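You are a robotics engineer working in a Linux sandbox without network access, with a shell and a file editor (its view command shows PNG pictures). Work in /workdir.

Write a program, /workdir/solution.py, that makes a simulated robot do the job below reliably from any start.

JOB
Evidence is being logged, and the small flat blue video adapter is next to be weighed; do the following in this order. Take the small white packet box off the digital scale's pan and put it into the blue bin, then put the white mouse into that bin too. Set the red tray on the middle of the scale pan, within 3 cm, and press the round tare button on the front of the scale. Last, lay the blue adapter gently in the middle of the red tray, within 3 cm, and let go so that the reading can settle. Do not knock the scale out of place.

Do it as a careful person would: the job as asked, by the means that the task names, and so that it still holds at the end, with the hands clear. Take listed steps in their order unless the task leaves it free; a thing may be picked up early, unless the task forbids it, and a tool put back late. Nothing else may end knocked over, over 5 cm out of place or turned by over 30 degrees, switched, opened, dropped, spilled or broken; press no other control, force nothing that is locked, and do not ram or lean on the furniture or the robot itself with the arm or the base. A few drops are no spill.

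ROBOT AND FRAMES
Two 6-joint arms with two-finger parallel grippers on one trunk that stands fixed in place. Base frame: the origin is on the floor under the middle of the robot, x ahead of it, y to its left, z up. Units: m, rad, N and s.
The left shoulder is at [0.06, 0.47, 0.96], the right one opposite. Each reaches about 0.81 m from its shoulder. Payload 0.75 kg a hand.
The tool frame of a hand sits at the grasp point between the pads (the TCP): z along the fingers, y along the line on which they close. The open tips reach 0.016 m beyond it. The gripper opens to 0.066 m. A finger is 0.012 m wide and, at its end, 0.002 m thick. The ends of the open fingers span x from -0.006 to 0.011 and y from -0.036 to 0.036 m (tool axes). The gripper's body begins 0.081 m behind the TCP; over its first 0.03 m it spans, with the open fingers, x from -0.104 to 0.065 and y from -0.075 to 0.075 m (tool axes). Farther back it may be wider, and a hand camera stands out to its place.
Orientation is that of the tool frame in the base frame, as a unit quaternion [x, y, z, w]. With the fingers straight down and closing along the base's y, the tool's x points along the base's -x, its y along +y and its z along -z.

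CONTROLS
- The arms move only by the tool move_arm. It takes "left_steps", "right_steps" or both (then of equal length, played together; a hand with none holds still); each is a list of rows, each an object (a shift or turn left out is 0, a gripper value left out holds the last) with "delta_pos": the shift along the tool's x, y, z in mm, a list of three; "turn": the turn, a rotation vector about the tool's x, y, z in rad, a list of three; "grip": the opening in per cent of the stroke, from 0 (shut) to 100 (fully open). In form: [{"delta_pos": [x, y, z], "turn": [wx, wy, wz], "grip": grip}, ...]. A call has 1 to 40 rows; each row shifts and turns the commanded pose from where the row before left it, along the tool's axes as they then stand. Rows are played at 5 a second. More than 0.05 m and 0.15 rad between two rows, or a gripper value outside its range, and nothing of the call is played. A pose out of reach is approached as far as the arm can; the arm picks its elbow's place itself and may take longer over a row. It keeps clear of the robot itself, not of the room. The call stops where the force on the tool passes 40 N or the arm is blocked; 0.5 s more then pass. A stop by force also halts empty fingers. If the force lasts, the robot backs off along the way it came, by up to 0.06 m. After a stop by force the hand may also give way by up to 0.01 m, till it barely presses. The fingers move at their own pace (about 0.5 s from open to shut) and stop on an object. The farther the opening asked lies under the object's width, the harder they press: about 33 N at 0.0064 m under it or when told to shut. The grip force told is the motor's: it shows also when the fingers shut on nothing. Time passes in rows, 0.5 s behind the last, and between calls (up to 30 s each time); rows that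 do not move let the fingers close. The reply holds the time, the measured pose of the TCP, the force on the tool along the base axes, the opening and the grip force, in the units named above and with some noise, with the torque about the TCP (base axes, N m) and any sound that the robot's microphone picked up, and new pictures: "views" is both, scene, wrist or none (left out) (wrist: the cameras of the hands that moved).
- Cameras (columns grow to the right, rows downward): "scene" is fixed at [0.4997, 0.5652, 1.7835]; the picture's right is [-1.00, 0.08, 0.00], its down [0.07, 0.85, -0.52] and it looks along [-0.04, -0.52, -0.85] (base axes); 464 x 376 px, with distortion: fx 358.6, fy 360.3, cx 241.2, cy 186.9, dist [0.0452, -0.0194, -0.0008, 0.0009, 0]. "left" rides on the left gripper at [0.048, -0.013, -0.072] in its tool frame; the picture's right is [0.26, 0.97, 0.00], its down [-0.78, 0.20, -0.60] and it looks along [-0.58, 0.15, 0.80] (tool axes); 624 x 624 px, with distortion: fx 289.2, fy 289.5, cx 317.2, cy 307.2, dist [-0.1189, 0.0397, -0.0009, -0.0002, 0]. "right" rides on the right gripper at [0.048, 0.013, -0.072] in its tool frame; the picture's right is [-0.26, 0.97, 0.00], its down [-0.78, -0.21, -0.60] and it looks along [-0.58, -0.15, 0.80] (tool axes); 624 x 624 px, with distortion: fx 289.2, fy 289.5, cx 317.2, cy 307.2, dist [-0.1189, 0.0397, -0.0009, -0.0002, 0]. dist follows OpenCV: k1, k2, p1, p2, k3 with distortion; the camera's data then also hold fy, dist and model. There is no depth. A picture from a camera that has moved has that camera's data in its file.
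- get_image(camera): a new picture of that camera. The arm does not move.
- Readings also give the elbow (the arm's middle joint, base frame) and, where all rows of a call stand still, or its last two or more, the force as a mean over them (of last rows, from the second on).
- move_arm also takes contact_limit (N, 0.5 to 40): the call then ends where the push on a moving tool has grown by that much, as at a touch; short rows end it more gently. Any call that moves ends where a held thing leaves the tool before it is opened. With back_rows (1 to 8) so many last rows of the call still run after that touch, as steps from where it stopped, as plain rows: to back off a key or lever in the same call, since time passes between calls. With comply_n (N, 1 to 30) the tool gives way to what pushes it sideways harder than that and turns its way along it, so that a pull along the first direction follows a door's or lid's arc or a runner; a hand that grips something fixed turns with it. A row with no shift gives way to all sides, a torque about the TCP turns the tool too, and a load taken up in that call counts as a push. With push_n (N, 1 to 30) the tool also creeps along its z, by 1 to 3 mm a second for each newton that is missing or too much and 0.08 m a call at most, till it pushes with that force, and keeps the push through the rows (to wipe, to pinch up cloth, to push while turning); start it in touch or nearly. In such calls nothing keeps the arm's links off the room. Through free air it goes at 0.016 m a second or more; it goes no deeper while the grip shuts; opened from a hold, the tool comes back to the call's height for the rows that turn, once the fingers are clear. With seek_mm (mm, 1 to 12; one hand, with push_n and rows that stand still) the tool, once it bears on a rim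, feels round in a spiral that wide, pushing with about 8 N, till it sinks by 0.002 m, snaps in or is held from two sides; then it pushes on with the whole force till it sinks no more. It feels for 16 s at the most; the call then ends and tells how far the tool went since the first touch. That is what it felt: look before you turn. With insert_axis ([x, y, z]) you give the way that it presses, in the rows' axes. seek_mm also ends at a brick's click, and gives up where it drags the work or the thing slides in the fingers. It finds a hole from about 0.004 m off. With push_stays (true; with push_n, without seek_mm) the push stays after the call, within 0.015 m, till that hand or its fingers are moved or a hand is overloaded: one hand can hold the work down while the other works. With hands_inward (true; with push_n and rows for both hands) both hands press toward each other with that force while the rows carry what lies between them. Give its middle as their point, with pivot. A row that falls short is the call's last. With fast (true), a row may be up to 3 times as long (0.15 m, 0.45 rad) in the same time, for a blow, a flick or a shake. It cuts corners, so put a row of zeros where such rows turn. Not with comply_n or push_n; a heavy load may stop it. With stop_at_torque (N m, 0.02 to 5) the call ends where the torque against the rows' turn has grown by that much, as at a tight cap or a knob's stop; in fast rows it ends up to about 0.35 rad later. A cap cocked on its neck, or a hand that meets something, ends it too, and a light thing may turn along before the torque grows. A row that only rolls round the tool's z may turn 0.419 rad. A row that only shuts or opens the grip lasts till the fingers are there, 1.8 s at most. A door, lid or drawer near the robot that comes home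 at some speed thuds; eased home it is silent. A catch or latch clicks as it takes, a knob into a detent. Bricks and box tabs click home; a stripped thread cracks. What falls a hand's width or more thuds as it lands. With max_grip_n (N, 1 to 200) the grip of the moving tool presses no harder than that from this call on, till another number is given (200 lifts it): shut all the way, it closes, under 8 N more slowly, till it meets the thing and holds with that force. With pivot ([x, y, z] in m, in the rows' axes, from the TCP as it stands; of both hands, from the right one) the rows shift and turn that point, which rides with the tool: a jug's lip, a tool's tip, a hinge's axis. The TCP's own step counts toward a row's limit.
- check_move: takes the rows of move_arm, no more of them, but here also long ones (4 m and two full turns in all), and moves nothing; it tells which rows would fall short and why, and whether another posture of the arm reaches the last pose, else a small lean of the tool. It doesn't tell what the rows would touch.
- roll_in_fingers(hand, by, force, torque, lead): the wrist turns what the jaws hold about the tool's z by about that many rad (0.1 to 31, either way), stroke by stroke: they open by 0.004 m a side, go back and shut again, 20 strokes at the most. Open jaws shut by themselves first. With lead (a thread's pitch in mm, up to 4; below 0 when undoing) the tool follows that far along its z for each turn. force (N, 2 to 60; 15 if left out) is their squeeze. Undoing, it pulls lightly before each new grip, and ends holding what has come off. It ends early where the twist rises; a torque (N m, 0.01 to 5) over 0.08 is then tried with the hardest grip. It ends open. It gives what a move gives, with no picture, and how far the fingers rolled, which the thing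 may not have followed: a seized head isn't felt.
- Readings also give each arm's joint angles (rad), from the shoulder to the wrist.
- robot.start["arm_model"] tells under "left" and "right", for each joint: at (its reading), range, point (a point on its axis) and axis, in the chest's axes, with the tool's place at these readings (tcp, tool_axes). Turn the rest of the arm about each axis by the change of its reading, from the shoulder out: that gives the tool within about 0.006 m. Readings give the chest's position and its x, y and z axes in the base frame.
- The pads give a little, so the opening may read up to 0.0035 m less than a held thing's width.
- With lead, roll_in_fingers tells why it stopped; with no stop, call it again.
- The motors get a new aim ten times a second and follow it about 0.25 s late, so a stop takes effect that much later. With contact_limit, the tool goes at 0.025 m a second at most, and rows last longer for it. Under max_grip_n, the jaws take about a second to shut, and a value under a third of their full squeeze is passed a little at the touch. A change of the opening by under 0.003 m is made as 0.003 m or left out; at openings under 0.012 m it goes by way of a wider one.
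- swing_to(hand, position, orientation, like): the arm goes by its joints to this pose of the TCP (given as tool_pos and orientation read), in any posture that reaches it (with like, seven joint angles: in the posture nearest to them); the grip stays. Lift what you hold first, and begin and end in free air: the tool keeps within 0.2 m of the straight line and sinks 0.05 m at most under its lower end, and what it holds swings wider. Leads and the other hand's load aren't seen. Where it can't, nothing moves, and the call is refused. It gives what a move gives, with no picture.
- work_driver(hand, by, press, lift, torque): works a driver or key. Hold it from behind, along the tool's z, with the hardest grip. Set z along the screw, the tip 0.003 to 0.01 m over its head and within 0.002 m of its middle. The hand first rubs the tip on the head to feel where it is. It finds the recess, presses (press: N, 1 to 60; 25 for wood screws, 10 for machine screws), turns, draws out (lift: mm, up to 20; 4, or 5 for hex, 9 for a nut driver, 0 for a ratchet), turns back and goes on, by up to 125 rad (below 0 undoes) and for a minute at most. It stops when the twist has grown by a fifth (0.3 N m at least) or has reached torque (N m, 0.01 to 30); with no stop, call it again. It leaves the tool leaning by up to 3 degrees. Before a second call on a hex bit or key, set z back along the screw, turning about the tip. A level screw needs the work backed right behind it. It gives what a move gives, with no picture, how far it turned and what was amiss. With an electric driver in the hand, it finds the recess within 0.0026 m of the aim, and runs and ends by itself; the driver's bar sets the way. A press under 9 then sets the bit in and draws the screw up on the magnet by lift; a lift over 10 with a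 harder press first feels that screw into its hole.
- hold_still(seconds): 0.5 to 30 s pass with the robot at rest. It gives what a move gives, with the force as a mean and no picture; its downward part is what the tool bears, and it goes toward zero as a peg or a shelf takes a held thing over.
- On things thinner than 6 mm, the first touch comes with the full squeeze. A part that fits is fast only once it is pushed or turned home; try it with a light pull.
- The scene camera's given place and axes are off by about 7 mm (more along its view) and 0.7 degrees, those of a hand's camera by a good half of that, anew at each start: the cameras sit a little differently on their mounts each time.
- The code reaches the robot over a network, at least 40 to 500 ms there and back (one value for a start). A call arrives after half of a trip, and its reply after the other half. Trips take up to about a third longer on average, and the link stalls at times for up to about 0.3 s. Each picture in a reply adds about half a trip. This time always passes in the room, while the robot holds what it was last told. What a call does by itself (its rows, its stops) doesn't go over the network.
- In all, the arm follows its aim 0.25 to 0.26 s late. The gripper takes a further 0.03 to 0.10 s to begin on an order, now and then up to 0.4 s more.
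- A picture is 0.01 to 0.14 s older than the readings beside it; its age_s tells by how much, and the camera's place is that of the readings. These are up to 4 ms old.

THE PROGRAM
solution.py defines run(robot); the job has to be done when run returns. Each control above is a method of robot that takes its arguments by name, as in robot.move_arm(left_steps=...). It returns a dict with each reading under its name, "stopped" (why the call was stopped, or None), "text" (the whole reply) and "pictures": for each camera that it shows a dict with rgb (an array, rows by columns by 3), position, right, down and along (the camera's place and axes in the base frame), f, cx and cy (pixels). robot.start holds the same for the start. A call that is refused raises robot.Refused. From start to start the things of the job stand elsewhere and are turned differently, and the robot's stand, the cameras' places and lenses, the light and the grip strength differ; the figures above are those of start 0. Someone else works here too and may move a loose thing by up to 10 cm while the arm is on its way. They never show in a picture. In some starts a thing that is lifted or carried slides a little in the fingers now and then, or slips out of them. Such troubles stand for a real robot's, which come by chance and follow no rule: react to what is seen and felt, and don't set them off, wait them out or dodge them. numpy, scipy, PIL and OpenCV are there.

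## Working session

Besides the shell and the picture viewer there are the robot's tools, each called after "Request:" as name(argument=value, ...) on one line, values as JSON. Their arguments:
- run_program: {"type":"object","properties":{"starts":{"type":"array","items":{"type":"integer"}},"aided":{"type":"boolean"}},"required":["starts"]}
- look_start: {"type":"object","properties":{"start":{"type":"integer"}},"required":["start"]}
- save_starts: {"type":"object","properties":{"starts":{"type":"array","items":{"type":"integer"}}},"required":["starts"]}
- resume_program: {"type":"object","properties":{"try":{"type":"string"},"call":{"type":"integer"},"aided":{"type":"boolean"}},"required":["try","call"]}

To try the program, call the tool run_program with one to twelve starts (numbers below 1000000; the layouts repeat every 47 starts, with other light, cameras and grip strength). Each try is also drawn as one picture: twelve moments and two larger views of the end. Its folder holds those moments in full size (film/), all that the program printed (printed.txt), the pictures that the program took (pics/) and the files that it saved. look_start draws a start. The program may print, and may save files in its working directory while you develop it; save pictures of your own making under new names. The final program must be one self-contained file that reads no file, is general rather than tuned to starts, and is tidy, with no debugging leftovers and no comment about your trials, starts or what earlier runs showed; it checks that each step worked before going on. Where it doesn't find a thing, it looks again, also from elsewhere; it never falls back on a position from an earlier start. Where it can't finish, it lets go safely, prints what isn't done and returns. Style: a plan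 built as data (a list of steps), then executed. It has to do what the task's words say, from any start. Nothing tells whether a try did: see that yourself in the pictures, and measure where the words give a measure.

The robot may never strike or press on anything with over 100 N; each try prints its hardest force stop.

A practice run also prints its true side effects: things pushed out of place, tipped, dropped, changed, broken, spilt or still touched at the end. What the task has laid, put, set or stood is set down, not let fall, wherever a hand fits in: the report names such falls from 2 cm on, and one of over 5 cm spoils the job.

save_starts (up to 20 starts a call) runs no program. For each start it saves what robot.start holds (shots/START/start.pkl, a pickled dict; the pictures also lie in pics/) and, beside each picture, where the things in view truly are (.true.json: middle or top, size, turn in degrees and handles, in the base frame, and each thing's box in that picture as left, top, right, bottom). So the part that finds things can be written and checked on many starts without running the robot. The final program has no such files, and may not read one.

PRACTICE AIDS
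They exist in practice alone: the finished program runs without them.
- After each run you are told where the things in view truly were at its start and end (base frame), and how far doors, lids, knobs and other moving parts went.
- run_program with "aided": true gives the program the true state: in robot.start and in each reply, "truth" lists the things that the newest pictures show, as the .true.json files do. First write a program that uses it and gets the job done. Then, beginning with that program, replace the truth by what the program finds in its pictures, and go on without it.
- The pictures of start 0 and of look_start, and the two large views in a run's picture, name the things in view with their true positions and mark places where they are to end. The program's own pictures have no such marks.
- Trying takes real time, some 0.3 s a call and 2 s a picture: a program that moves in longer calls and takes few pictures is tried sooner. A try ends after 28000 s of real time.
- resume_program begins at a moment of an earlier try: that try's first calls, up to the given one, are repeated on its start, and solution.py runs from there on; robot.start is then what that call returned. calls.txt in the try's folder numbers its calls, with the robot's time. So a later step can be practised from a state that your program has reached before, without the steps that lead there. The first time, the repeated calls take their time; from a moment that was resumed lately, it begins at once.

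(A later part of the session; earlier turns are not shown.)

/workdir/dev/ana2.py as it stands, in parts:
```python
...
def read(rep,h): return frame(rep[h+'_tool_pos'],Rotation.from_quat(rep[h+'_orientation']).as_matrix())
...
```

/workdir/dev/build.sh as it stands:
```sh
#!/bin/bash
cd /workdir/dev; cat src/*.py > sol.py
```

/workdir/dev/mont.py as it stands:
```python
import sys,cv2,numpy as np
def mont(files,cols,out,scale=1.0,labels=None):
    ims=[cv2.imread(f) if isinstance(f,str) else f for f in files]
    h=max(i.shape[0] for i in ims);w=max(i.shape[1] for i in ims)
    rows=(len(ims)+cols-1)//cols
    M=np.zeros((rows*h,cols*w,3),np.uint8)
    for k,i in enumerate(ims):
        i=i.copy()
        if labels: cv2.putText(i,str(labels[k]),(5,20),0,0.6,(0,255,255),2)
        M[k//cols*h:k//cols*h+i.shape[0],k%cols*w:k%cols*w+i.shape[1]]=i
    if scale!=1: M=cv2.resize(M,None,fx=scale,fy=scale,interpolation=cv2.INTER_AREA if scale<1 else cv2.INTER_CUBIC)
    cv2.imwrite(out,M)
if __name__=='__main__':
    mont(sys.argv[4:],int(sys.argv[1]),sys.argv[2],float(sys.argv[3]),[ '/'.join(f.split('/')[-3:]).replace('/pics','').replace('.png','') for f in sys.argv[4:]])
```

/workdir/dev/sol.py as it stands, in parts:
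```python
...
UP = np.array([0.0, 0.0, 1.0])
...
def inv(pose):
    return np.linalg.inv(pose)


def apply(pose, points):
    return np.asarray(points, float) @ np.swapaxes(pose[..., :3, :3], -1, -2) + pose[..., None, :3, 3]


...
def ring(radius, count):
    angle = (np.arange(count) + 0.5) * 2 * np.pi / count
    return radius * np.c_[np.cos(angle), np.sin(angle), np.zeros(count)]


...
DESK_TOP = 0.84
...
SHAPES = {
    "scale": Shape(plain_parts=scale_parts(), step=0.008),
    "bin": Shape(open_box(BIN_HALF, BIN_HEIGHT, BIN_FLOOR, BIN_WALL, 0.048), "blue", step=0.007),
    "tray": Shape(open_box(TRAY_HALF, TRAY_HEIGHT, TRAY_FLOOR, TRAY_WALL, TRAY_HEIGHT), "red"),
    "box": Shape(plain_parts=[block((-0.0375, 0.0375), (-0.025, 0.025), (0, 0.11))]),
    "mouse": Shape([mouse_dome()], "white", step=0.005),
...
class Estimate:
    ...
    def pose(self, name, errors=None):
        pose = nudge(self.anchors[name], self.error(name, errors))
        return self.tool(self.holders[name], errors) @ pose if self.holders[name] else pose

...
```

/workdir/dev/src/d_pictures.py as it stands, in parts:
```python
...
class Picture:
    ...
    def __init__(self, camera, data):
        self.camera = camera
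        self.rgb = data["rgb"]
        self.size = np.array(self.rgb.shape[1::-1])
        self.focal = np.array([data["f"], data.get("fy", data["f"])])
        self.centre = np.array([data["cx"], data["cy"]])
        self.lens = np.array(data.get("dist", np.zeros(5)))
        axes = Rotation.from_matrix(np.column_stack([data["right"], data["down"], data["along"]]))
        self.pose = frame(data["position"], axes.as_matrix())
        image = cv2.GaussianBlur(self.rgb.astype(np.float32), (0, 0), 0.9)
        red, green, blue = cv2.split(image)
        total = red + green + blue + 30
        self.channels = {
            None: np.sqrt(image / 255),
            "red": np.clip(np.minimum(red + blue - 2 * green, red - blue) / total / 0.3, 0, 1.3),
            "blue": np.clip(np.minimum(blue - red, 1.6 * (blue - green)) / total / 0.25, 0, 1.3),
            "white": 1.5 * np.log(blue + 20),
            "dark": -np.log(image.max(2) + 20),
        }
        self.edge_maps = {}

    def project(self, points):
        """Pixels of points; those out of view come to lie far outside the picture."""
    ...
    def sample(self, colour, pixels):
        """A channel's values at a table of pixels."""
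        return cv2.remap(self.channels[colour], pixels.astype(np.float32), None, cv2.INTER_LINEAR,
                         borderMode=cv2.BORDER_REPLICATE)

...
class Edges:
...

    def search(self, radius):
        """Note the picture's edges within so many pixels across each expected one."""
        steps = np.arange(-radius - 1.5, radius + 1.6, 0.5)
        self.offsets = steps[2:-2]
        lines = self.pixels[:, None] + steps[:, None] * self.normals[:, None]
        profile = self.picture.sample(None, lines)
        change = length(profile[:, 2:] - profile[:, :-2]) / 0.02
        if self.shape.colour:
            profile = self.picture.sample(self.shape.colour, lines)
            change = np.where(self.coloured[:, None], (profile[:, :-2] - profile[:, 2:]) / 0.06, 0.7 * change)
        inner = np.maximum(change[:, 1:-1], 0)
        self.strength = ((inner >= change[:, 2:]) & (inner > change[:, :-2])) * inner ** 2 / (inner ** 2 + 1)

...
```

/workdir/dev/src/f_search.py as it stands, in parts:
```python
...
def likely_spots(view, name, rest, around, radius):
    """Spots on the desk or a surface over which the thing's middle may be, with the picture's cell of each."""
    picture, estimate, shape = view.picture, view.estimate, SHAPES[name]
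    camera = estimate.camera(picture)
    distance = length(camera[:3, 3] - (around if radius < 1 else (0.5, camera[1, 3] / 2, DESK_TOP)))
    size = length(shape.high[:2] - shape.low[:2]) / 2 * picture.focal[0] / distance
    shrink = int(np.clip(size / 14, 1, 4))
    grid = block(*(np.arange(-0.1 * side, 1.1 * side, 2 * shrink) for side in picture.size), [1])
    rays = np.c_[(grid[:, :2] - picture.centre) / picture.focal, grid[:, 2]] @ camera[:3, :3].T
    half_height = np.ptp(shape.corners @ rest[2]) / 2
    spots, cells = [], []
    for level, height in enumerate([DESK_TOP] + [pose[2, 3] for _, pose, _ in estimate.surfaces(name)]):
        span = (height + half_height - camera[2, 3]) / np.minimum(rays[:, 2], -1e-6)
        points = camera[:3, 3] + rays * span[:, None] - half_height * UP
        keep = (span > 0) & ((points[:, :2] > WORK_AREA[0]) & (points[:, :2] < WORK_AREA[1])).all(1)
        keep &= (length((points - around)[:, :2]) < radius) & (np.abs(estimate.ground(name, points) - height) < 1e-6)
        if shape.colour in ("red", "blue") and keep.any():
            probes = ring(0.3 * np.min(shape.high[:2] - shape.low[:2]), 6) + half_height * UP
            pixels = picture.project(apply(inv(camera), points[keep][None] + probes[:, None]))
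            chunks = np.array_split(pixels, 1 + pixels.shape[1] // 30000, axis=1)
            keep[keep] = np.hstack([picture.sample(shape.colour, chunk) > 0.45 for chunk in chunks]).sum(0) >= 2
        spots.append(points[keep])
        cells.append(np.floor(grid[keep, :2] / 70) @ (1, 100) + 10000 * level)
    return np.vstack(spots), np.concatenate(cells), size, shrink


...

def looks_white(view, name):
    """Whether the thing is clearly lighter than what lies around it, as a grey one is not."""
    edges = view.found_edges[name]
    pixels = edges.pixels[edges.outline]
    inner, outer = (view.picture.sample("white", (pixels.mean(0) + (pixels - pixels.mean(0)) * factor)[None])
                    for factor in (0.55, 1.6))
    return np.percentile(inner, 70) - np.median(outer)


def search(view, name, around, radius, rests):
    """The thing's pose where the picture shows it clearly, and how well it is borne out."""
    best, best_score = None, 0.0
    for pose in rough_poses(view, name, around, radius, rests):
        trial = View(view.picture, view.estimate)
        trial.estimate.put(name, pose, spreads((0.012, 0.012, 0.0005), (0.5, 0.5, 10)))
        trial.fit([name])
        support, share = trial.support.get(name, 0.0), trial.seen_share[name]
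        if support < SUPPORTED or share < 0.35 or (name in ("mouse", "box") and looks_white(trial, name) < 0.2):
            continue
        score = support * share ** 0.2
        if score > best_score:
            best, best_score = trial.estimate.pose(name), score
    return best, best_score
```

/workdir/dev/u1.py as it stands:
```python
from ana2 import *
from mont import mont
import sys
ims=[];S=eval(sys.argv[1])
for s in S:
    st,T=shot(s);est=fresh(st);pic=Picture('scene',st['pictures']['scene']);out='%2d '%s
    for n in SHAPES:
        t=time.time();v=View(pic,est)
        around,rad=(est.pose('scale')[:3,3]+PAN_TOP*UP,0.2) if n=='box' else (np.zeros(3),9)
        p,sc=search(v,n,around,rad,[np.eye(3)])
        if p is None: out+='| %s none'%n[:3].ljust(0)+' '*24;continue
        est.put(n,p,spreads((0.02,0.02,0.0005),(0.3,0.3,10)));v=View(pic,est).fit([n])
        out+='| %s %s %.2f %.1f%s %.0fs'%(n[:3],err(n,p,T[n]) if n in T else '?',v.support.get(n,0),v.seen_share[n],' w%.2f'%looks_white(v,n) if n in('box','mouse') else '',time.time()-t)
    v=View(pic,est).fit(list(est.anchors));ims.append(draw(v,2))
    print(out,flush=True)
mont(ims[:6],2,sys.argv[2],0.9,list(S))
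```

View /workdir/dev/m1.png

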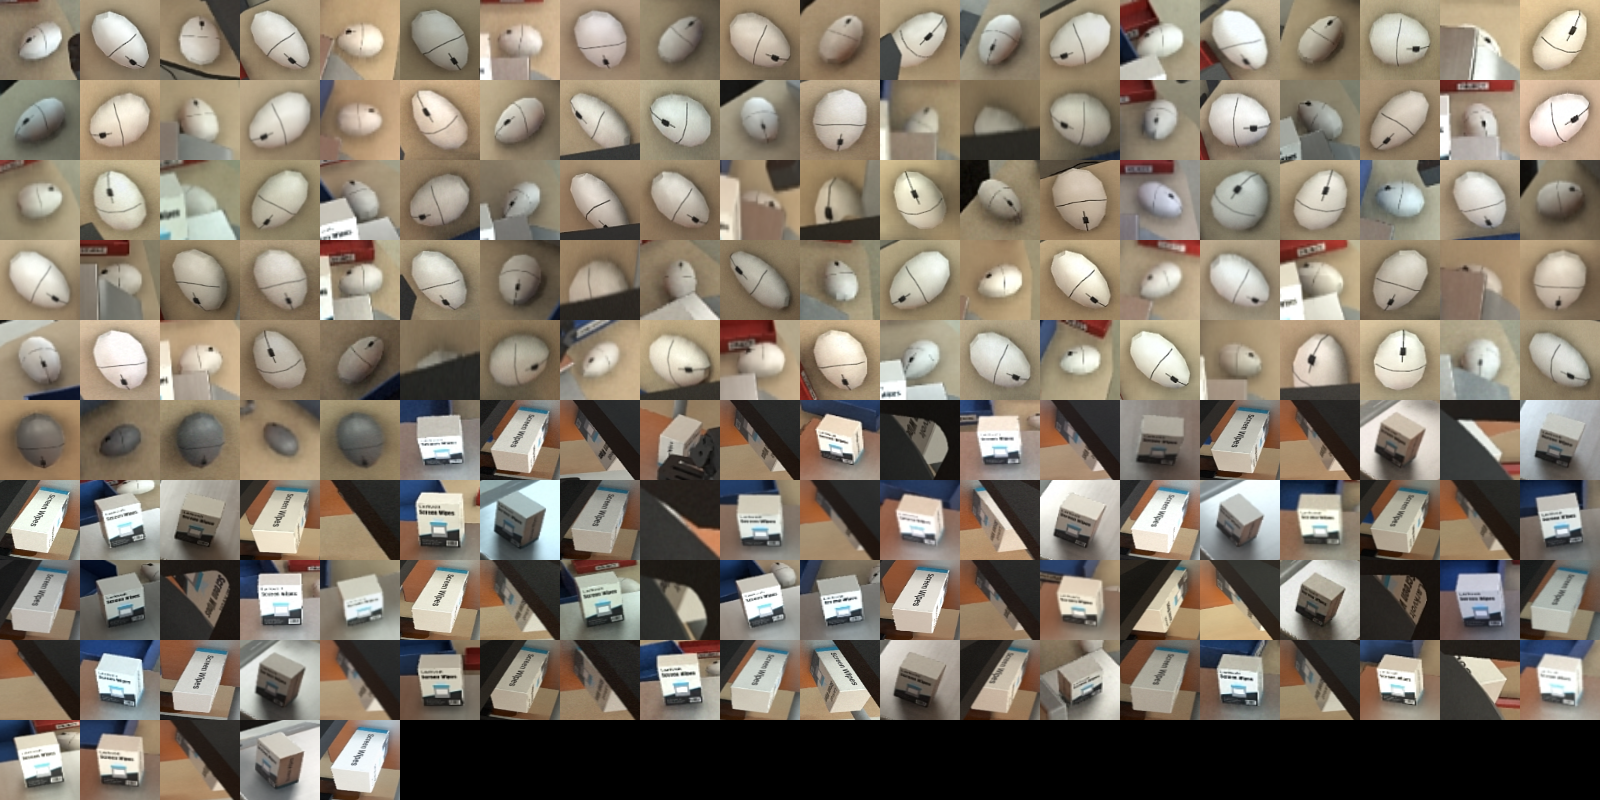

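```bash
cd /workdir/dev; python3 - <<'E'
s=open('src/d_pictures.py').read()
s=s.replace('"white": 1.5 * np.log(blue + 20),','"white": 1.5 * np.log(image.min(2) + 20),')
open('src/d_pictures.py','w').write(s)
s=open('src/f_search.py').read()
a=s.index('        if shape.colour in ("red"');b=s.index('        spots.append')
s=s[:a]+'''        if shape.colour and keep.any():
            extent = np.sort(shape.high[:2] - shape.low[:2])
            probes = np.vstack([ring(0.28 * extent[0], 6), ring(0.8 * extent[1], 8)]) + half_height * UP
            pixels = picture.project(apply(inv(camera), points[keep][None] + probes[:, None]))
            values = np.hstack([picture.sample(shape.colour, chunk)
                                for chunk in np.array_split(pixels, 1 + keep.sum() // 30000, axis=1)])
            keep[keep] = np.sort(values[:6], axis=0)[-3] - np.sort(values[6:], axis=0)[2] > 0.35
'''+s[b:]
a=s.index('def looks_white');b=s.index('def search')
s=s[:a]+'''def looks_white(view, name):
    """Whether the thing is without hue and lighter than the desk, which a grey one is not."""
    edges = view.found_edges[name]
    pixels = edges.pixels[edges.outline]
    inner, outer = (np.log(view.picture.sample(None, (pixels.mean(0) + (pixels - pixels.mean(0)) * factor)[None])[0] ** 2
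                           + 0.01) for factor in (0.55, 1.5))
    (red, green, blue), around = np.percentile(inner, 70, axis=0), np.median(outer[:, 1])
    if view.estimate.pose(name)[2, 3] > DESK_TOP + 0.004:
        return red - blue > -0.8
    return -0.13 < red - blue < 0.3 and 0.15 < green - around < 0.9


'''+s[b:]
s=s.replace('(name in ("mouse", "box") and looks_white(trial, name) < 0.2)','(SHAPES[name].colour == "white" and not looks_white(trial, name))')
open('src/f_search.py','w').write(s)
s=open('u1.py').read()
s=s.replace("""' w%.2f'%looks_white(v,n) if n in('box','mouse') else ''""","''").replace("for s in S:\n","for s in S:\n    bad=0\n").replace("out+='| %s none'%n[:3].ljust(0)+' '*24;continue","out+='| %s none'%n[:3].ljust(0)+' '*25;continue")
open('u1.py','w').write(s)
E
bash build.sh; export OMP_NUM_THREADS=1; (python3 u1.py "range(0,30)" m1.png > /tmp/a.txt 2>&1 &  python3 u1.py "range(30,60)" m2.png > /tmp/b.txt 2>&1; wait); cat /tmp/a.txt /tmp/b.txt | sed 's/  */ /g'
```

```text
 0 | sca 1 4 -0 -0 0.97 1.0 2s| bin 2 -17 -0 0 0.93 0.8 1s| tra 8 -6 0 0 1.00 0.8 0s| box 5 -5 0 0 1.00 1.0 1s| mou -6 -13 -0 -167 1.00 0.7 4s| ada 7 -3 -0 0 1.00 1.0 1s
 1 | sca 19 -28 -0 -0 0.96 0.8 2s| bin 32 -12 -0 180 1.00 0.5 0s| tra 22 -9 -0 -1 0.99 0.5 0s| box none | mou -109 11 0 8 0.83 1.0 5s| ada 19 -11 -0 164 0.96 1.0 1s
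 2 | sca -11 -0 -0 -0 0.96 1.0 1s| bin 2 4 -0 -0 0.78 1.0 1s| tra -9 6 -0 4 0.92 1.0 1s| box -11 12 -0 -1 1.00 1.0 1s| mou -14 17 -0 -2 0.98 1.0 5s| ada -8 10 -0 3 1.00 1.0 1s
 3 | sca -7 -3 -0 -0 0.99 1.0 2s| bin 20 -31 -0 -89 0.93 0.7 1s| tra 6 -19 0 -0 1.00 1.0 0s| box 8 -6 -0 2 1.00 1.0 1s| mou 3 -19 -0 171 0.92 1.0 5s| ada 6 -11 -0 0 1.00 1.0 1s
 4 | sca -10 -2 -0 1 0.98 0.9 2s| bin 3 2 -0 0 0.97 1.0 1s| tra 5 -8 0 1 1.00 1.0 0s| box -3 -4 -0 1 0.99 1.0 1s| mou -2 -4 -0 1 0.97 1.0 5s| ada -9 -8 -0 -117 0.97 1.0 1s
 5 | sca 8 8 -0 -0 0.96 1.0 1s| bin -11 7 -0 -1 0.79 0.9 1s| tra -8 6 -0 -1 0.98 1.0 0s| box -4 -2 -0 -1 1.00 1.0 1s| mou -11 3 -0 -1 0.95 1.0 5s| ada -3 -8 -0 0 0.97 1.0 1s
 6 | sca -1 2 -0 0 0.98 1.0 1s| bin 9 6 -0 -0 0.91 0.8 1s| tra 3 3 -0 -1 1.00 0.9 0s| box 5 -0 -0 1 1.00 1.0 1s| mou 3 11 -0 179 0.98 1.0 8s| ada 7 -2 -0 -108 1.00 0.8 1s
 7 | sca -7 -1 -0 -1 0.97 1.0 2s| bin -29 1 -0 -170 0.62 0.6 1s| tra -5 14 -0 -2 0.84 0.7 0s| box -2 11 -0 -2 1.00 1.0 2s| mou 1 21 -0 174 1.00 0.8 3s| ada 4 1 -0 -2 1.00 1.0 1s
 8 | sca -9 6 -0 0 0.99 1.0 2s| bin -1 -1 -0 0 0.87 0.8 1s| tra -7 -7 -0 1 1.00 1.0 1s| box -7 -7 -0 2 0.98 1.0 1s| mou -9 1 -0 2 0.96 1.0 8s| ada -8 -8 -0 -4 1.00 0.9 1s
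 9 | sca 3 -15 -0 0 0.98 0.8 2s| bin 23 -68 -0 -1 0.73 0.8 1s| tra 8 -1 0 1 1.00 1.0 0s| box 6 -12 -0 -0 1.00 1.0 1s| mou none | ada 8 -12 -0 3 0.99 1.0 1s
10 | sca -5 -10 0 1 0.97 1.0 2s| bin -1 9 -0 0 0.86 0.8 1s| tra -28 -3 -0 -0 0.98 1.0 0s| box -8 2 0 -0 1.00 1.0 1s| mou -17 4 -0 -3 0.94 1.0 8s| ada -14 15 -0 -105 0.93 0.9 1s
11 | sca -0 -16 -0 -0 0.96 1.0 2s| bin -6 -11 -0 -1 0.94 0.8 1s| tra -13 -5 0 -1 1.00 1.0 1s| box -8 -5 0 1 1.00 1.0 1s| mou -13 -10 -0 -4 0.99 0.7 4s| ada -5 -5 -0 -1 1.00 1.0 1s
12 | sca 2 -15 -0 0 0.96 1.0 1s| bin 9 -32 -0 -1 0.94 0.8 1s| tra 8 -13 -0 2 1.00 0.8 0s| box 2 -10 -0 2 1.00 1.0 1s| mou 5 -11 -0 -5 1.00 1.0 4s| ada 5 -9 -0 -3 1.00 1.0 1s
13 | sca -4 9 -0 0 0.98 1.0 1s| bin -4 5 0 -179 0.88 0.9 1s| tra -1 -1 -0 0 1.00 0.9 1s| box -5 -2 -0 -1 0.99 1.0 2s| mou -3 1 -0 -179 1.00 1.0 8s| ada -22 -446 0 18 0.87 0.4 1s
14 | sca -11 0 -0 0 0.96 1.0 2s| bin -20 -1 -0 -0 0.98 0.9 1s| tra -19 -3 0 -0 0.99 1.0 1s| box -12 -2 -0 -1 1.00 1.0 1s| mou -21 0 -0 -1 1.00 1.0 4s| ada -10 -5 -0 -3 1.00 0.7 1s
15 | sca -9 -7 -0 -1 0.99 1.0 1s| bin -9 -6 -0 -0 0.86 0.7 0s| tra -22 1 -0 -3 0.84 0.6 0s| box -12 7 0 3 1.00 1.0 1s| mou 87 92 105 96 1.00 0.5 4s| ada -6 3 -0 1 1.00 1.0 1s
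16 | sca 6 -15 -0 0 0.99 1.0 2s| bin 7 40 -0 -179 0.86 0.6 1s| tra 4 -9 -0 0 0.98 0.8 0s| box 2 -11 -0 1 1.00 1.0 1s| mou -1 -18 -0 7 1.00 1.0 4s| ada -0 -12 -0 1 1.00 1.0 1s
17 | sca 5 3 0 -1 0.97 1.0 1s| bin -3 -21 -0 -1 0.81 0.7 1s| tra -2 6 -0 -2 1.00 0.9 0s| box -2 4 0 -0 1.00 1.0 1s| mou 476 -121 0 -115 0.97 1.0 5s| ada 2 7 -0 -1 0.99 1.0 1s
18 | sca 3 -12 -0 -0 0.98 0.9 1s| bin none | tra -2 16 -0 -1 1.00 1.0 0s| box -1 11 -0 -0 1.00 1.0 1s| mou -1 -5 -0 176 0.89 0.7 2s| ada 2 1 -0 2 1.00 1.0 0s
19 | sca -9 15 -0 -0 0.98 1.0 1s| bin -9 -32 -0 -0 0.83 1.0 0s| tra -2 -20 -0 -0 0.95 0.9 0s| box -4 -14 -0 -3 1.00 1.0 1s| mou -11 -21 -0 -8 1.00 1.0 3s| ada -2 -16 -0 -2 1.00 1.0 0s
20 | sca -2 4 -0 -0 0.98 1.0 2s| bin none | tra 11 7 -0 -2 0.94 1.0 0s| box 9 17 -0 -2 0.99 1.0 1s| mou 44 -16 -0 160 1.00 0.3 2s| ada 6 7 -0 -1 0.99 1.0 0s
21 | sca 4 -14 -0 0 0.98 1.0 1s| bin none | tra 14 -30 -0 1 0.84 1.0 0s| box 11 -17 -0 -2 1.00 1.0 1s| mou none | ada 13 -17 -0 -2 1.00 1.0 1s
22 | sca 4 -21 0 -0 0.96 1.0 2s| bin -0 -16 -0 -0 0.95 0.5 1s| tra -22 -1 -0 -0 1.00 1.0 0s| box -2 -4 -0 -0 1.00 1.0 1s| mou -7 -6 -0 7 1.00 0.7 5s| ada 0 -0 -0 -3 1.00 1.0 1s
23 | sca -3 13 -0 -0 0.95 1.0 2s| bin 11 11 -0 1 0.79 1.0 1s| tra 5 31 -0 -1 0.98 0.6 0s| box 1 27 -0 -0 1.00 1.0 1s| mou 73 104 105 -153 1.00 0.4 3s| ada 3 22 -0 1 1.00 1.0 1s
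24 | sca -7 4 -0 -0 0.97 1.0 1s| bin -15 2 -0 -1 0.69 0.8 1s| tra -12 -0 -0 -1 0.97 0.9 0s| box -8 -5 -0 -1 1.00 1.0 1s| mou -19 3 -0 3 1.00 1.0 5s| ada -10 -6 -0 4 1.00 1.0 1s
25 | sca 6 -11 -0 0 0.99 1.0 1s| bin 6 7 -0 1 0.98 0.7 1s| tra 16 16 0 -0 1.00 1.0 0s| box 5 1 -0 4 0.99 1.0 1s| mou 6 -10 -0 -10 0.99 1.0 4s| ada 7 -7 -0 0 1.00 1.0 1s
26 | sca 4 1 -0 -1 0.97 1.0 1s| bin 9 -9 -0 -0 0.97 0.8 1s| tra 2 9 -0 -1 0.99 0.7 0s| box 1 8 -0 3 1.00 1.0 1s| mou -1 7 -0 -12 0.98 1.0 5s| ada 9 6 -0 -2 1.00 1.0 1s
27 | sca -3 17 -0 0 0.98 1.0 2s| bin 14 -18 -0 -178 0.97 0.6 1s| tra 5 6 -0 0 0.98 1.0 0s| box -2 4 -0 -1 1.00 1.0 1s| mou -3 9 -0 9 0.80 1.0 5s| ada -2 -2 -0 -82 0.97 0.6 1s
28 | sca -4 8 -0 -0 0.99 1.0 2s| bin 9 8 -0 -0 0.87 0.8 1s| tra 9 28 0 -0 1.00 1.0 0s| box 2 16 -0 2 1.00 1.0 1s| mou 1 1 -0 150 1.00 0.6 3s| ada 2 14 -0 2 1.00 1.0 0s
29 | sca -9 -10 0 -1 0.98 1.0 1s| bin -1 -46 -0 0 0.66 0.5 0s| tra -10 -58 -0 1 0.92 0.9 0s| box -3 -23 0 5 1.00 1.0 1s| mou -16 -39 0 -23 0.99 1.0 4s| ada -6 -14 -0 -0 1.00 1.0 1s
30 | sca -4 -15 0 0 0.98 1.0 2s| bin -0 1 -0 0 0.94 0.8 1s| tra -8 -13 -0 -1 1.00 0.8 1s| box 4 -6 -0 -1 0.99 1.0 2s| mou 0 0 -0 179 0.99 1.0 8s| ada 3 -3 -0 -4 0.99 1.0 1s
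31 | sca -13 -10 0 0 0.99 1.0 1s| bin none | tra -6 -13 0 -0 0.96 1.0 1s| box -9 -10 0 -1 0.99 1.0 1s| mou -21 -16 -0 -173 0.98 0.9 3s| ada -12 -7 -0 -0 1.00 1.0 0s
32 | sca 8 -11 -0 -1 0.99 1.0 1s| bin 10 -3 -0 -0 0.84 0.8 1s| tra 7 -7 0 0 1.00 1.0 0s| box 6 -6 -0 -1 1.00 1.0 1s| mou 4 -1 -0 174 1.00 1.0 5s| ada 15 -5 -0 -2 1.00 1.0 1s
33 | sca -6 -21 -0 -1 0.99 1.0 2s| bin -2 -33 0 0 0.82 1.0 1s| tra -9 -21 0 2 1.00 1.0 1s| box -1 -14 -0 0 1.00 1.0 1s| mou -8 -17 -0 178 1.00 1.0 6s| ada -2 -11 -0 -2 0.99 0.8 1s
34 | sca 6 6 0 0 0.98 1.0 2s| bin -1 11 -0 -1 0.88 0.8 1s| tra -6 9 -0 2 0.98 1.0 1s| box -2 13 0 1 1.00 1.0 1s| mou -6 10 -0 172 1.00 1.0 5s| ada -3 15 -0 -2 1.00 0.5 1s
35 | sca 7 -5 0 -0 0.98 1.0 2s| bin -15 -8 0 5 0.83 0.6 1s| tra -6 -8 0 -0 1.00 0.8 1s| box -3 -3 0 -0 1.00 1.0 2s| mou -16 -33 -0 164 0.89 1.0 3s| ada -3 -4 -0 1 1.00 1.0 1s
36 | sca -0 -16 -0 -0 0.99 1.0 2s| bin 3 -22 -0 -0 0.83 0.8 1s| tra -1 -1 -0 2 1.00 1.0 1s| box -1 -2 -0 -1 1.00 1.0 1s| mou 110 60 105 -130 1.00 0.5 6s| ada -1 -6 -0 -1 1.00 1.0 1s
37 | sca -9 9 -0 0 0.98 1.0 2s| bin -8 4 -0 1 0.66 1.0 1s| tra -21 1 0 0 0.99 1.0 1s| box -7 5 -0 -1 1.00 1.0 2s| mou -18 4 -0 -178 0.99 1.0 9s| ada -12 7 -0 -0 1.00 1.0 1s
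38 | sca 8 -2 -0 0 0.99 1.0 2s| bin -23 75 -0 174 0.70 0.4 1s| tra 1 17 0 0 1.00 1.0 0s| box -5 17 -0 1 1.00 1.0 1s| mou -10 13 -0 -8 0.96 0.8 5s| ada -6 10 -0 1 0.97 1.0 1s
39 | sca -17 14 0 1 0.97 1.0 2s| bin -10 7 -0 1 0.93 0.8 1s| tra -9 4 -0 0 0.99 1.0 1s| box -15 7 0 -0 1.00 1.0 1s| mou -15 6 -0 -2 1.00 1.0 8s| ada -22 10 -0 4 1.00 1.0 1s
40 | sca 7 -11 -0 -1 0.95 0.8 1s| bin -7 -20 -0 -1 0.87 0.5 0s| tra 2 -9 -0 -2 0.89 1.0 1s| box 50 -22 -0 61 0.80 0.2 1s| mou -4 -7 -0 1 1.00 1.0 4s| ada -3 -4 -0 -1 0.98 1.0 1s
41 | sca -0 -4 -0 0 0.96 1.0 2s| bin -13 -10 -0 -173 0.70 0.7 0s| tra -6 -26 -0 6 0.62 1.0 0s| box -7 8 -0 0 1.00 1.0 2s| mou -12 -14 0 -28 0.97 1.0 3s| ada -10 1 -0 -2 1.00 1.0 1s
42 | sca 12 -4 -0 0 0.99 1.0 2s| bin 3 24 -0 0 0.83 0.6 1s| tra 2 24 -0 -2 0.96 0.9 1s| box 9 26 -0 -3 1.00 1.0 1s| mou 441 -206 0 174 0.95 1.0 6s| ada 11 14 -0 -0 1.00 1.0 1s
43 | sca 7 -24 0 0 0.97 1.0 1s| bin 5 -20 -0 0 0.98 0.7 1s| tra -1 -19 -0 2 0.90 0.8 1s| box 1 -12 0 0 1.00 1.0 0s| mou -4 -17 0 2 1.00 1.0 3s| ada -5 -7 -0 -110 0.96 1.0 0s
44 | sca -4 -10 -0 -1 0.99 1.0 1s| bin -15 -9 -0 -0 0.90 0.9 1s| tra -16 -3 -0 -3 0.93 0.5 0s| box -21 5 0 3 1.00 1.0 1s| mou -28 -7 -0 -10 0.98 1.0 4s| ada -11 -1 -0 -0 1.00 1.0 1s
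45 | sca 2 -1 -0 -0 0.99 1.0 2s| bin -10 -9 -0 -160 0.61 0.7 1s| tra 9 -5 0 -1 0.99 0.9 1s| box 5 -0 -0 -1 1.00 1.0 1s| mou -2 -3 -0 -179 0.95 0.7 2s| ada 7 -1 -0 -2 1.00 1.0 1s
46 | sca 12 -0 -0 0 0.96 1.0 1s| bin 19 -17 -0 1 0.87 1.0 0s| tra -13 -17 0 2 1.00 0.9 0s| box 17 -10 0 -0 1.00 1.0 2s| mou 15 -12 -0 1 1.00 1.0 5s| ada 17 -6 -0 2 1.00 1.0 1s
47 | sca 1 -3 -0 -0 0.99 1.0 1s| bin -8 0 -0 1 0.81 0.7 1s| tra -10 3 -0 1 0.99 0.8 0s| box 1 2 -0 -0 1.00 1.0 1s| mou -4 3 -0 5 0.98 1.0 5s| ada 0 3 -0 2 1.00 1.0 1s
48 | sca -18 1 -0 1 0.98 1.0 1s| bin none | tra -31 -0 -0 -1 0.99 1.0 0s| box -9 3 -0 -1 1.00 1.0 1s| mou -16 5 -0 1 0.96 1.0 4s| ada 27 -627 -0 179 0.85 1.0 0s
49 | sca 7 -10 -0 -0 0.98 1.0 1s| bin 21 6 0 177 0.68 0.8 1s| tra -7 1 -0 -2 0.84 1.0 0s| box -0 3 -0 1 1.00 1.0 1s| mou -2 4 -0 -1 1.00 0.7 3s| ada 3 -1 -0 -1 1.00 1.0 1s
50 | sca 7 11 -0 -0 0.99 1.0 1s| bin 3 8 -0 -0 0.92 1.0 1s| tra 6 6 -0 1 1.00 1.0 0s| box 1 2 -0 1 0.96 1.0 1s| mou 2 7 -0 -2 1.00 1.0 4s| ada 3 1 -0 99 0.99 1.0 1s
51 | sca 9 -22 0 -0 1.00 0.9 1s| bin 11 -43 -0 1 0.92 0.7 0s| tra 31 -93 -0 1 0.99 1.0 0s| box 16 -33 0 -2 1.00 1.0 1s| mou 12 -43 -0 4 0.95 0.8 3s| ada 18 -23 -0 -3 0.99 1.0 0s
52 | sca 4 4 -0 0 0.95 1.0 2s| bin 0 3 -0 -1 0.79 0.9 1s| tra 11 3 -0 -1 0.98 1.0 0s| box 2 -2 -0 -2 1.00 1.0 1s| mou -4 -4 -0 177 0.96 1.0 5s| ada -1 -0 -0 173 1.00 1.0 1s
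53 | sca -5 -7 -0 -0 0.95 1.0 1s| bin 5 -3 -0 1 0.84 0.9 0s| tra -0 5 -0 -0 0.92 1.0 0s| box -1 7 -0 3 0.99 1.0 1s| mou -3 9 -0 177 0.96 1.0 3s| ada 1 5 -0 1 1.00 1.0 1s
54 | sca 14 0 0 0 0.99 1.0 1s| bin 25 -6 0 1 0.94 0.7 1s| tra 32 -24 0 2 0.85 0.9 0s| box 19 0 0 3 1.00 1.0 1s| mou 20 -9 0 -2 1.00 1.0 4s| ada 17 5 -0 1 1.00 1.0 1s
55 | sca -16 -2 -0 -1 0.99 1.0 1s| bin -4 17 -0 0 0.89 0.8 1s| tra -1 28 -0 0 1.00 1.0 0s| box -12 24 -0 -0 1.00 1.0 1s| mou -12 33 -0 179 1.00 0.6 3s| ada -2 22 -0 -3 1.00 0.4 1s
56 | sca 4 -18 -0 -0 0.94 1.0 1s| bin -1 -8 -0 -1 0.90 0.8 1s| tra 5 7 0 0 0.99 1.0 0s| box -0 0 -0 2 1.00 1.0 1s| mou 1 -11 -0 -9 0.98 0.9 4s| ada 3 -7 -0 -0 0.98 1.0 1s
57 | sca 0 -3 -0 -0 0.99 1.0 1s| bin none | tra 6 8 -0 0 0.83 1.0 0s| box 3 8 -0 -0 1.00 1.0 1s| mou 89 -70 0 -151 1.00 0.4 4s| ada 2 2 -0 -0 1.00 1.0 0s
58 | sca 6 -22 -0 0 0.99 1.0 2s| bin 4 2 -0 1 0.98 0.7 1s| tra -5 -6 0 1 1.00 1.0 0s| box -4 -1 -0 -0 1.00 1.0 1s| mou 174 57 105 -84 1.00 0.5 5s| ada -4 -6 -0 0 1.00 1.0 1s
59 | sca 16 -15 0 0 0.99 1.0 2s| bin 21 -11 -0 -1 1.00 0.7 1s| tra 16 1 -0 3 0.96 0.9 0s| box 9 -4 0 0 1.00 1.0 1s| mou 7 -9 -0 -3 1.00 0.9 5s| ada 16 -502 105 -79 0.78 1.0 1s
```

```bash
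cd /workdir/dev; ls src; cat src/f_search.py; wc -l sol.py; ls ../runs
```

```text
a_geometry.py
b_things.py
c_arms.py
d_pictures.py
e_estimate.py
f_search.py


# ---------------------------------------------------------------- finding things

WORK_AREA = (np.array([0.2, -0.75]), np.array([0.85, 0.75]))
SUPPORTED = 0.62


def likely_spots(view, name, rest, around, radius):
    """Spots on the desk or a surface over which the thing's middle may be, with the picture's cell of each."""
    picture, estimate, shape = view.picture, view.estimate, SHAPES[name]
    camera = estimate.camera(picture)
    distance = length(camera[:3, 3] - (around if radius < 1 else (0.5, camera[1, 3] / 2, DESK_TOP)))
    size = length(shape.high[:2] - shape.low[:2]) / 2 * picture.focal[0] / distance
    shrink = int(np.clip(size / 14, 1, 4))
    grid = block(*(np.arange(-0.1 * side, 1.1 * side, 2 * shrink) for side in picture.size), [1])
    rays = np.c_[(grid[:, :2] - picture.centre) / picture.focal, grid[:, 2]] @ camera[:3, :3].T
    half_height = np.ptp(shape.corners @ rest[2]) / 2
    spots, cells = [], []
    for level, height in enumerate([DESK_TOP] + [pose[2, 3] for _, pose, _ in estimate.surfaces(name)]):
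        span = (height + half_height - camera[2, 3]) / np.minimum(rays[:, 2], -1e-6)
        points = camera[:3, 3] + rays * span[:, None] - half_height * UP
        keep = (span > 0) & ((points[:, :2] > WORK_AREA[0]) & (points[:, :2] < WORK_AREA[1])).all(1)
        keep &= (length((points - around)[:, :2]) < radius) & (np.abs(estimate.ground(name, points) - height) < 1e-6)
        if shape.colour and keep.any():
            extent = np.sort(shape.high[:2] - shape.low[:2])
            probes = np.vstack([ring(0.28 * extent[0], 6), ring(0.8 * extent[1], 8)]) + half_height * UP
            pixels = picture.project(apply(inv(camera), points[keep][None] + probes[:, None]))
            values = np.hstack([picture.sample(shape.colour, chunk)
                                for chunk in np.array_split(pixels, 1 + keep.sum() // 30000, axis=1)])
            keep[keep] = np.sort(values[:6], axis=0)[-3] - np.sort(values[6:], axis=0)[2] > 0.35
        spots.append(points[keep])
        cells.append(np.floor(grid[keep, :2] / 70) @ (1, 100) + 10000 * level)
    return np.vstack(spots), np.concatenate(cells), size, shrink


def rough_poses(view, name, around, radius, rests):
    """The few poses of the thing that match the picture best, out of a grid of spots and turns."""
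    shape, to_camera = SHAPES[name], inv(view.estimate.camera(view.picture))
    others = [body for key, body in view.bodies().items() if key != name]
    ranked = []
    for rest in rests:
        spots, cells, size, shrink = likely_spots(view, name, rest, around, radius)
        span = TURNS.get(name, np.pi)
        rotations = about(2, np.linspace(-span, span, 4 * int(span * max(size / shrink, 9) / 7 + 1), endpoint=False))
        for cell, rotation in itertools.product(np.unique(cells), rotations @ rest):
            poses = resting(name, rotation, spots[cells == cell])
            edges = Edges(view.picture, shape, to_camera @ resting(name, rotation, spots[cells == cell].mean(0)))
            if edges.seen_share > 0.3:
                scores = edges.rough_match(to_camera @ poses, shrink)
                ranked.append((scores.max() * edges.seen_share ** 0.3, poses[scores.argmax()]))
    rescored = []
    for score, pose in sorted(ranked, key=lambda entry: -entry[0])[:40]:
        edges = Edges(view.picture, shape, to_camera @ pose, others, view.balls)
        if edges.seen_share > 0.3:
            rescored.append((edges.rough_match(to_camera @ pose[None], shrink)[0] * edges.seen_share ** 0.3, pose))
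    chosen = []
    for _, pose in sorted(rescored, key=lambda entry: -entry[0]):
        if not any(near(pose, other, 0.015, 25 * DEGREE) for other in chosen):
            chosen.append(pose)
    return chosen[:6]


def looks_white(view, name):
    """Whether the thing is without hue and lighter than the desk, which a grey one is not."""
    edges = view.found_edges[name]
    pixels = edges.pixels[edges.outline]
    inner, outer = (np.log(view.picture.sample(None, (pixels.mean(0) + (pixels - pixels.mean(0)) * factor)[None])[0] ** 2
                           + 0.01) for factor in (0.55, 1.5))
    (red, green, blue), around = np.percentile(inner, 70, axis=0), np.median(outer[:, 1])
    if view.estimate.pose(name)[2, 3] > DESK_TOP + 0.004:
        return red - blue > -0.8
    return -0.13 < red - blue < 0.3 and 0.15 < green - around < 0.9


def search(view, name, around, radius, rests):
    """The thing's pose where the picture shows it clearly, and how well it is borne out."""
    best, best_score = None, 0.0
    for pose in rough_poses(view, name, around, radius, rests):
        trial = View(view.picture, view.estimate)
        trial.estimate.put(name, pose, spreads((0.012, 0.012, 0.0005), (0.5, 0.5, 10)))
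        trial.fit([name])
        support, share = trial.support.get(name, 0.0), trial.seen_share[name]
        if support < SUPPORTED or share < 0.35 or (SHAPES[name].colour == "white" and not looks_white(trial, name)):
            continue
        score = support * share ** 0.2
        if score > best_score:
            best, best_score = trial.estimate.pose(name), score
    return best, best_score
694 sol.py
004_start0
005_start13
005_start5
005_start8
```

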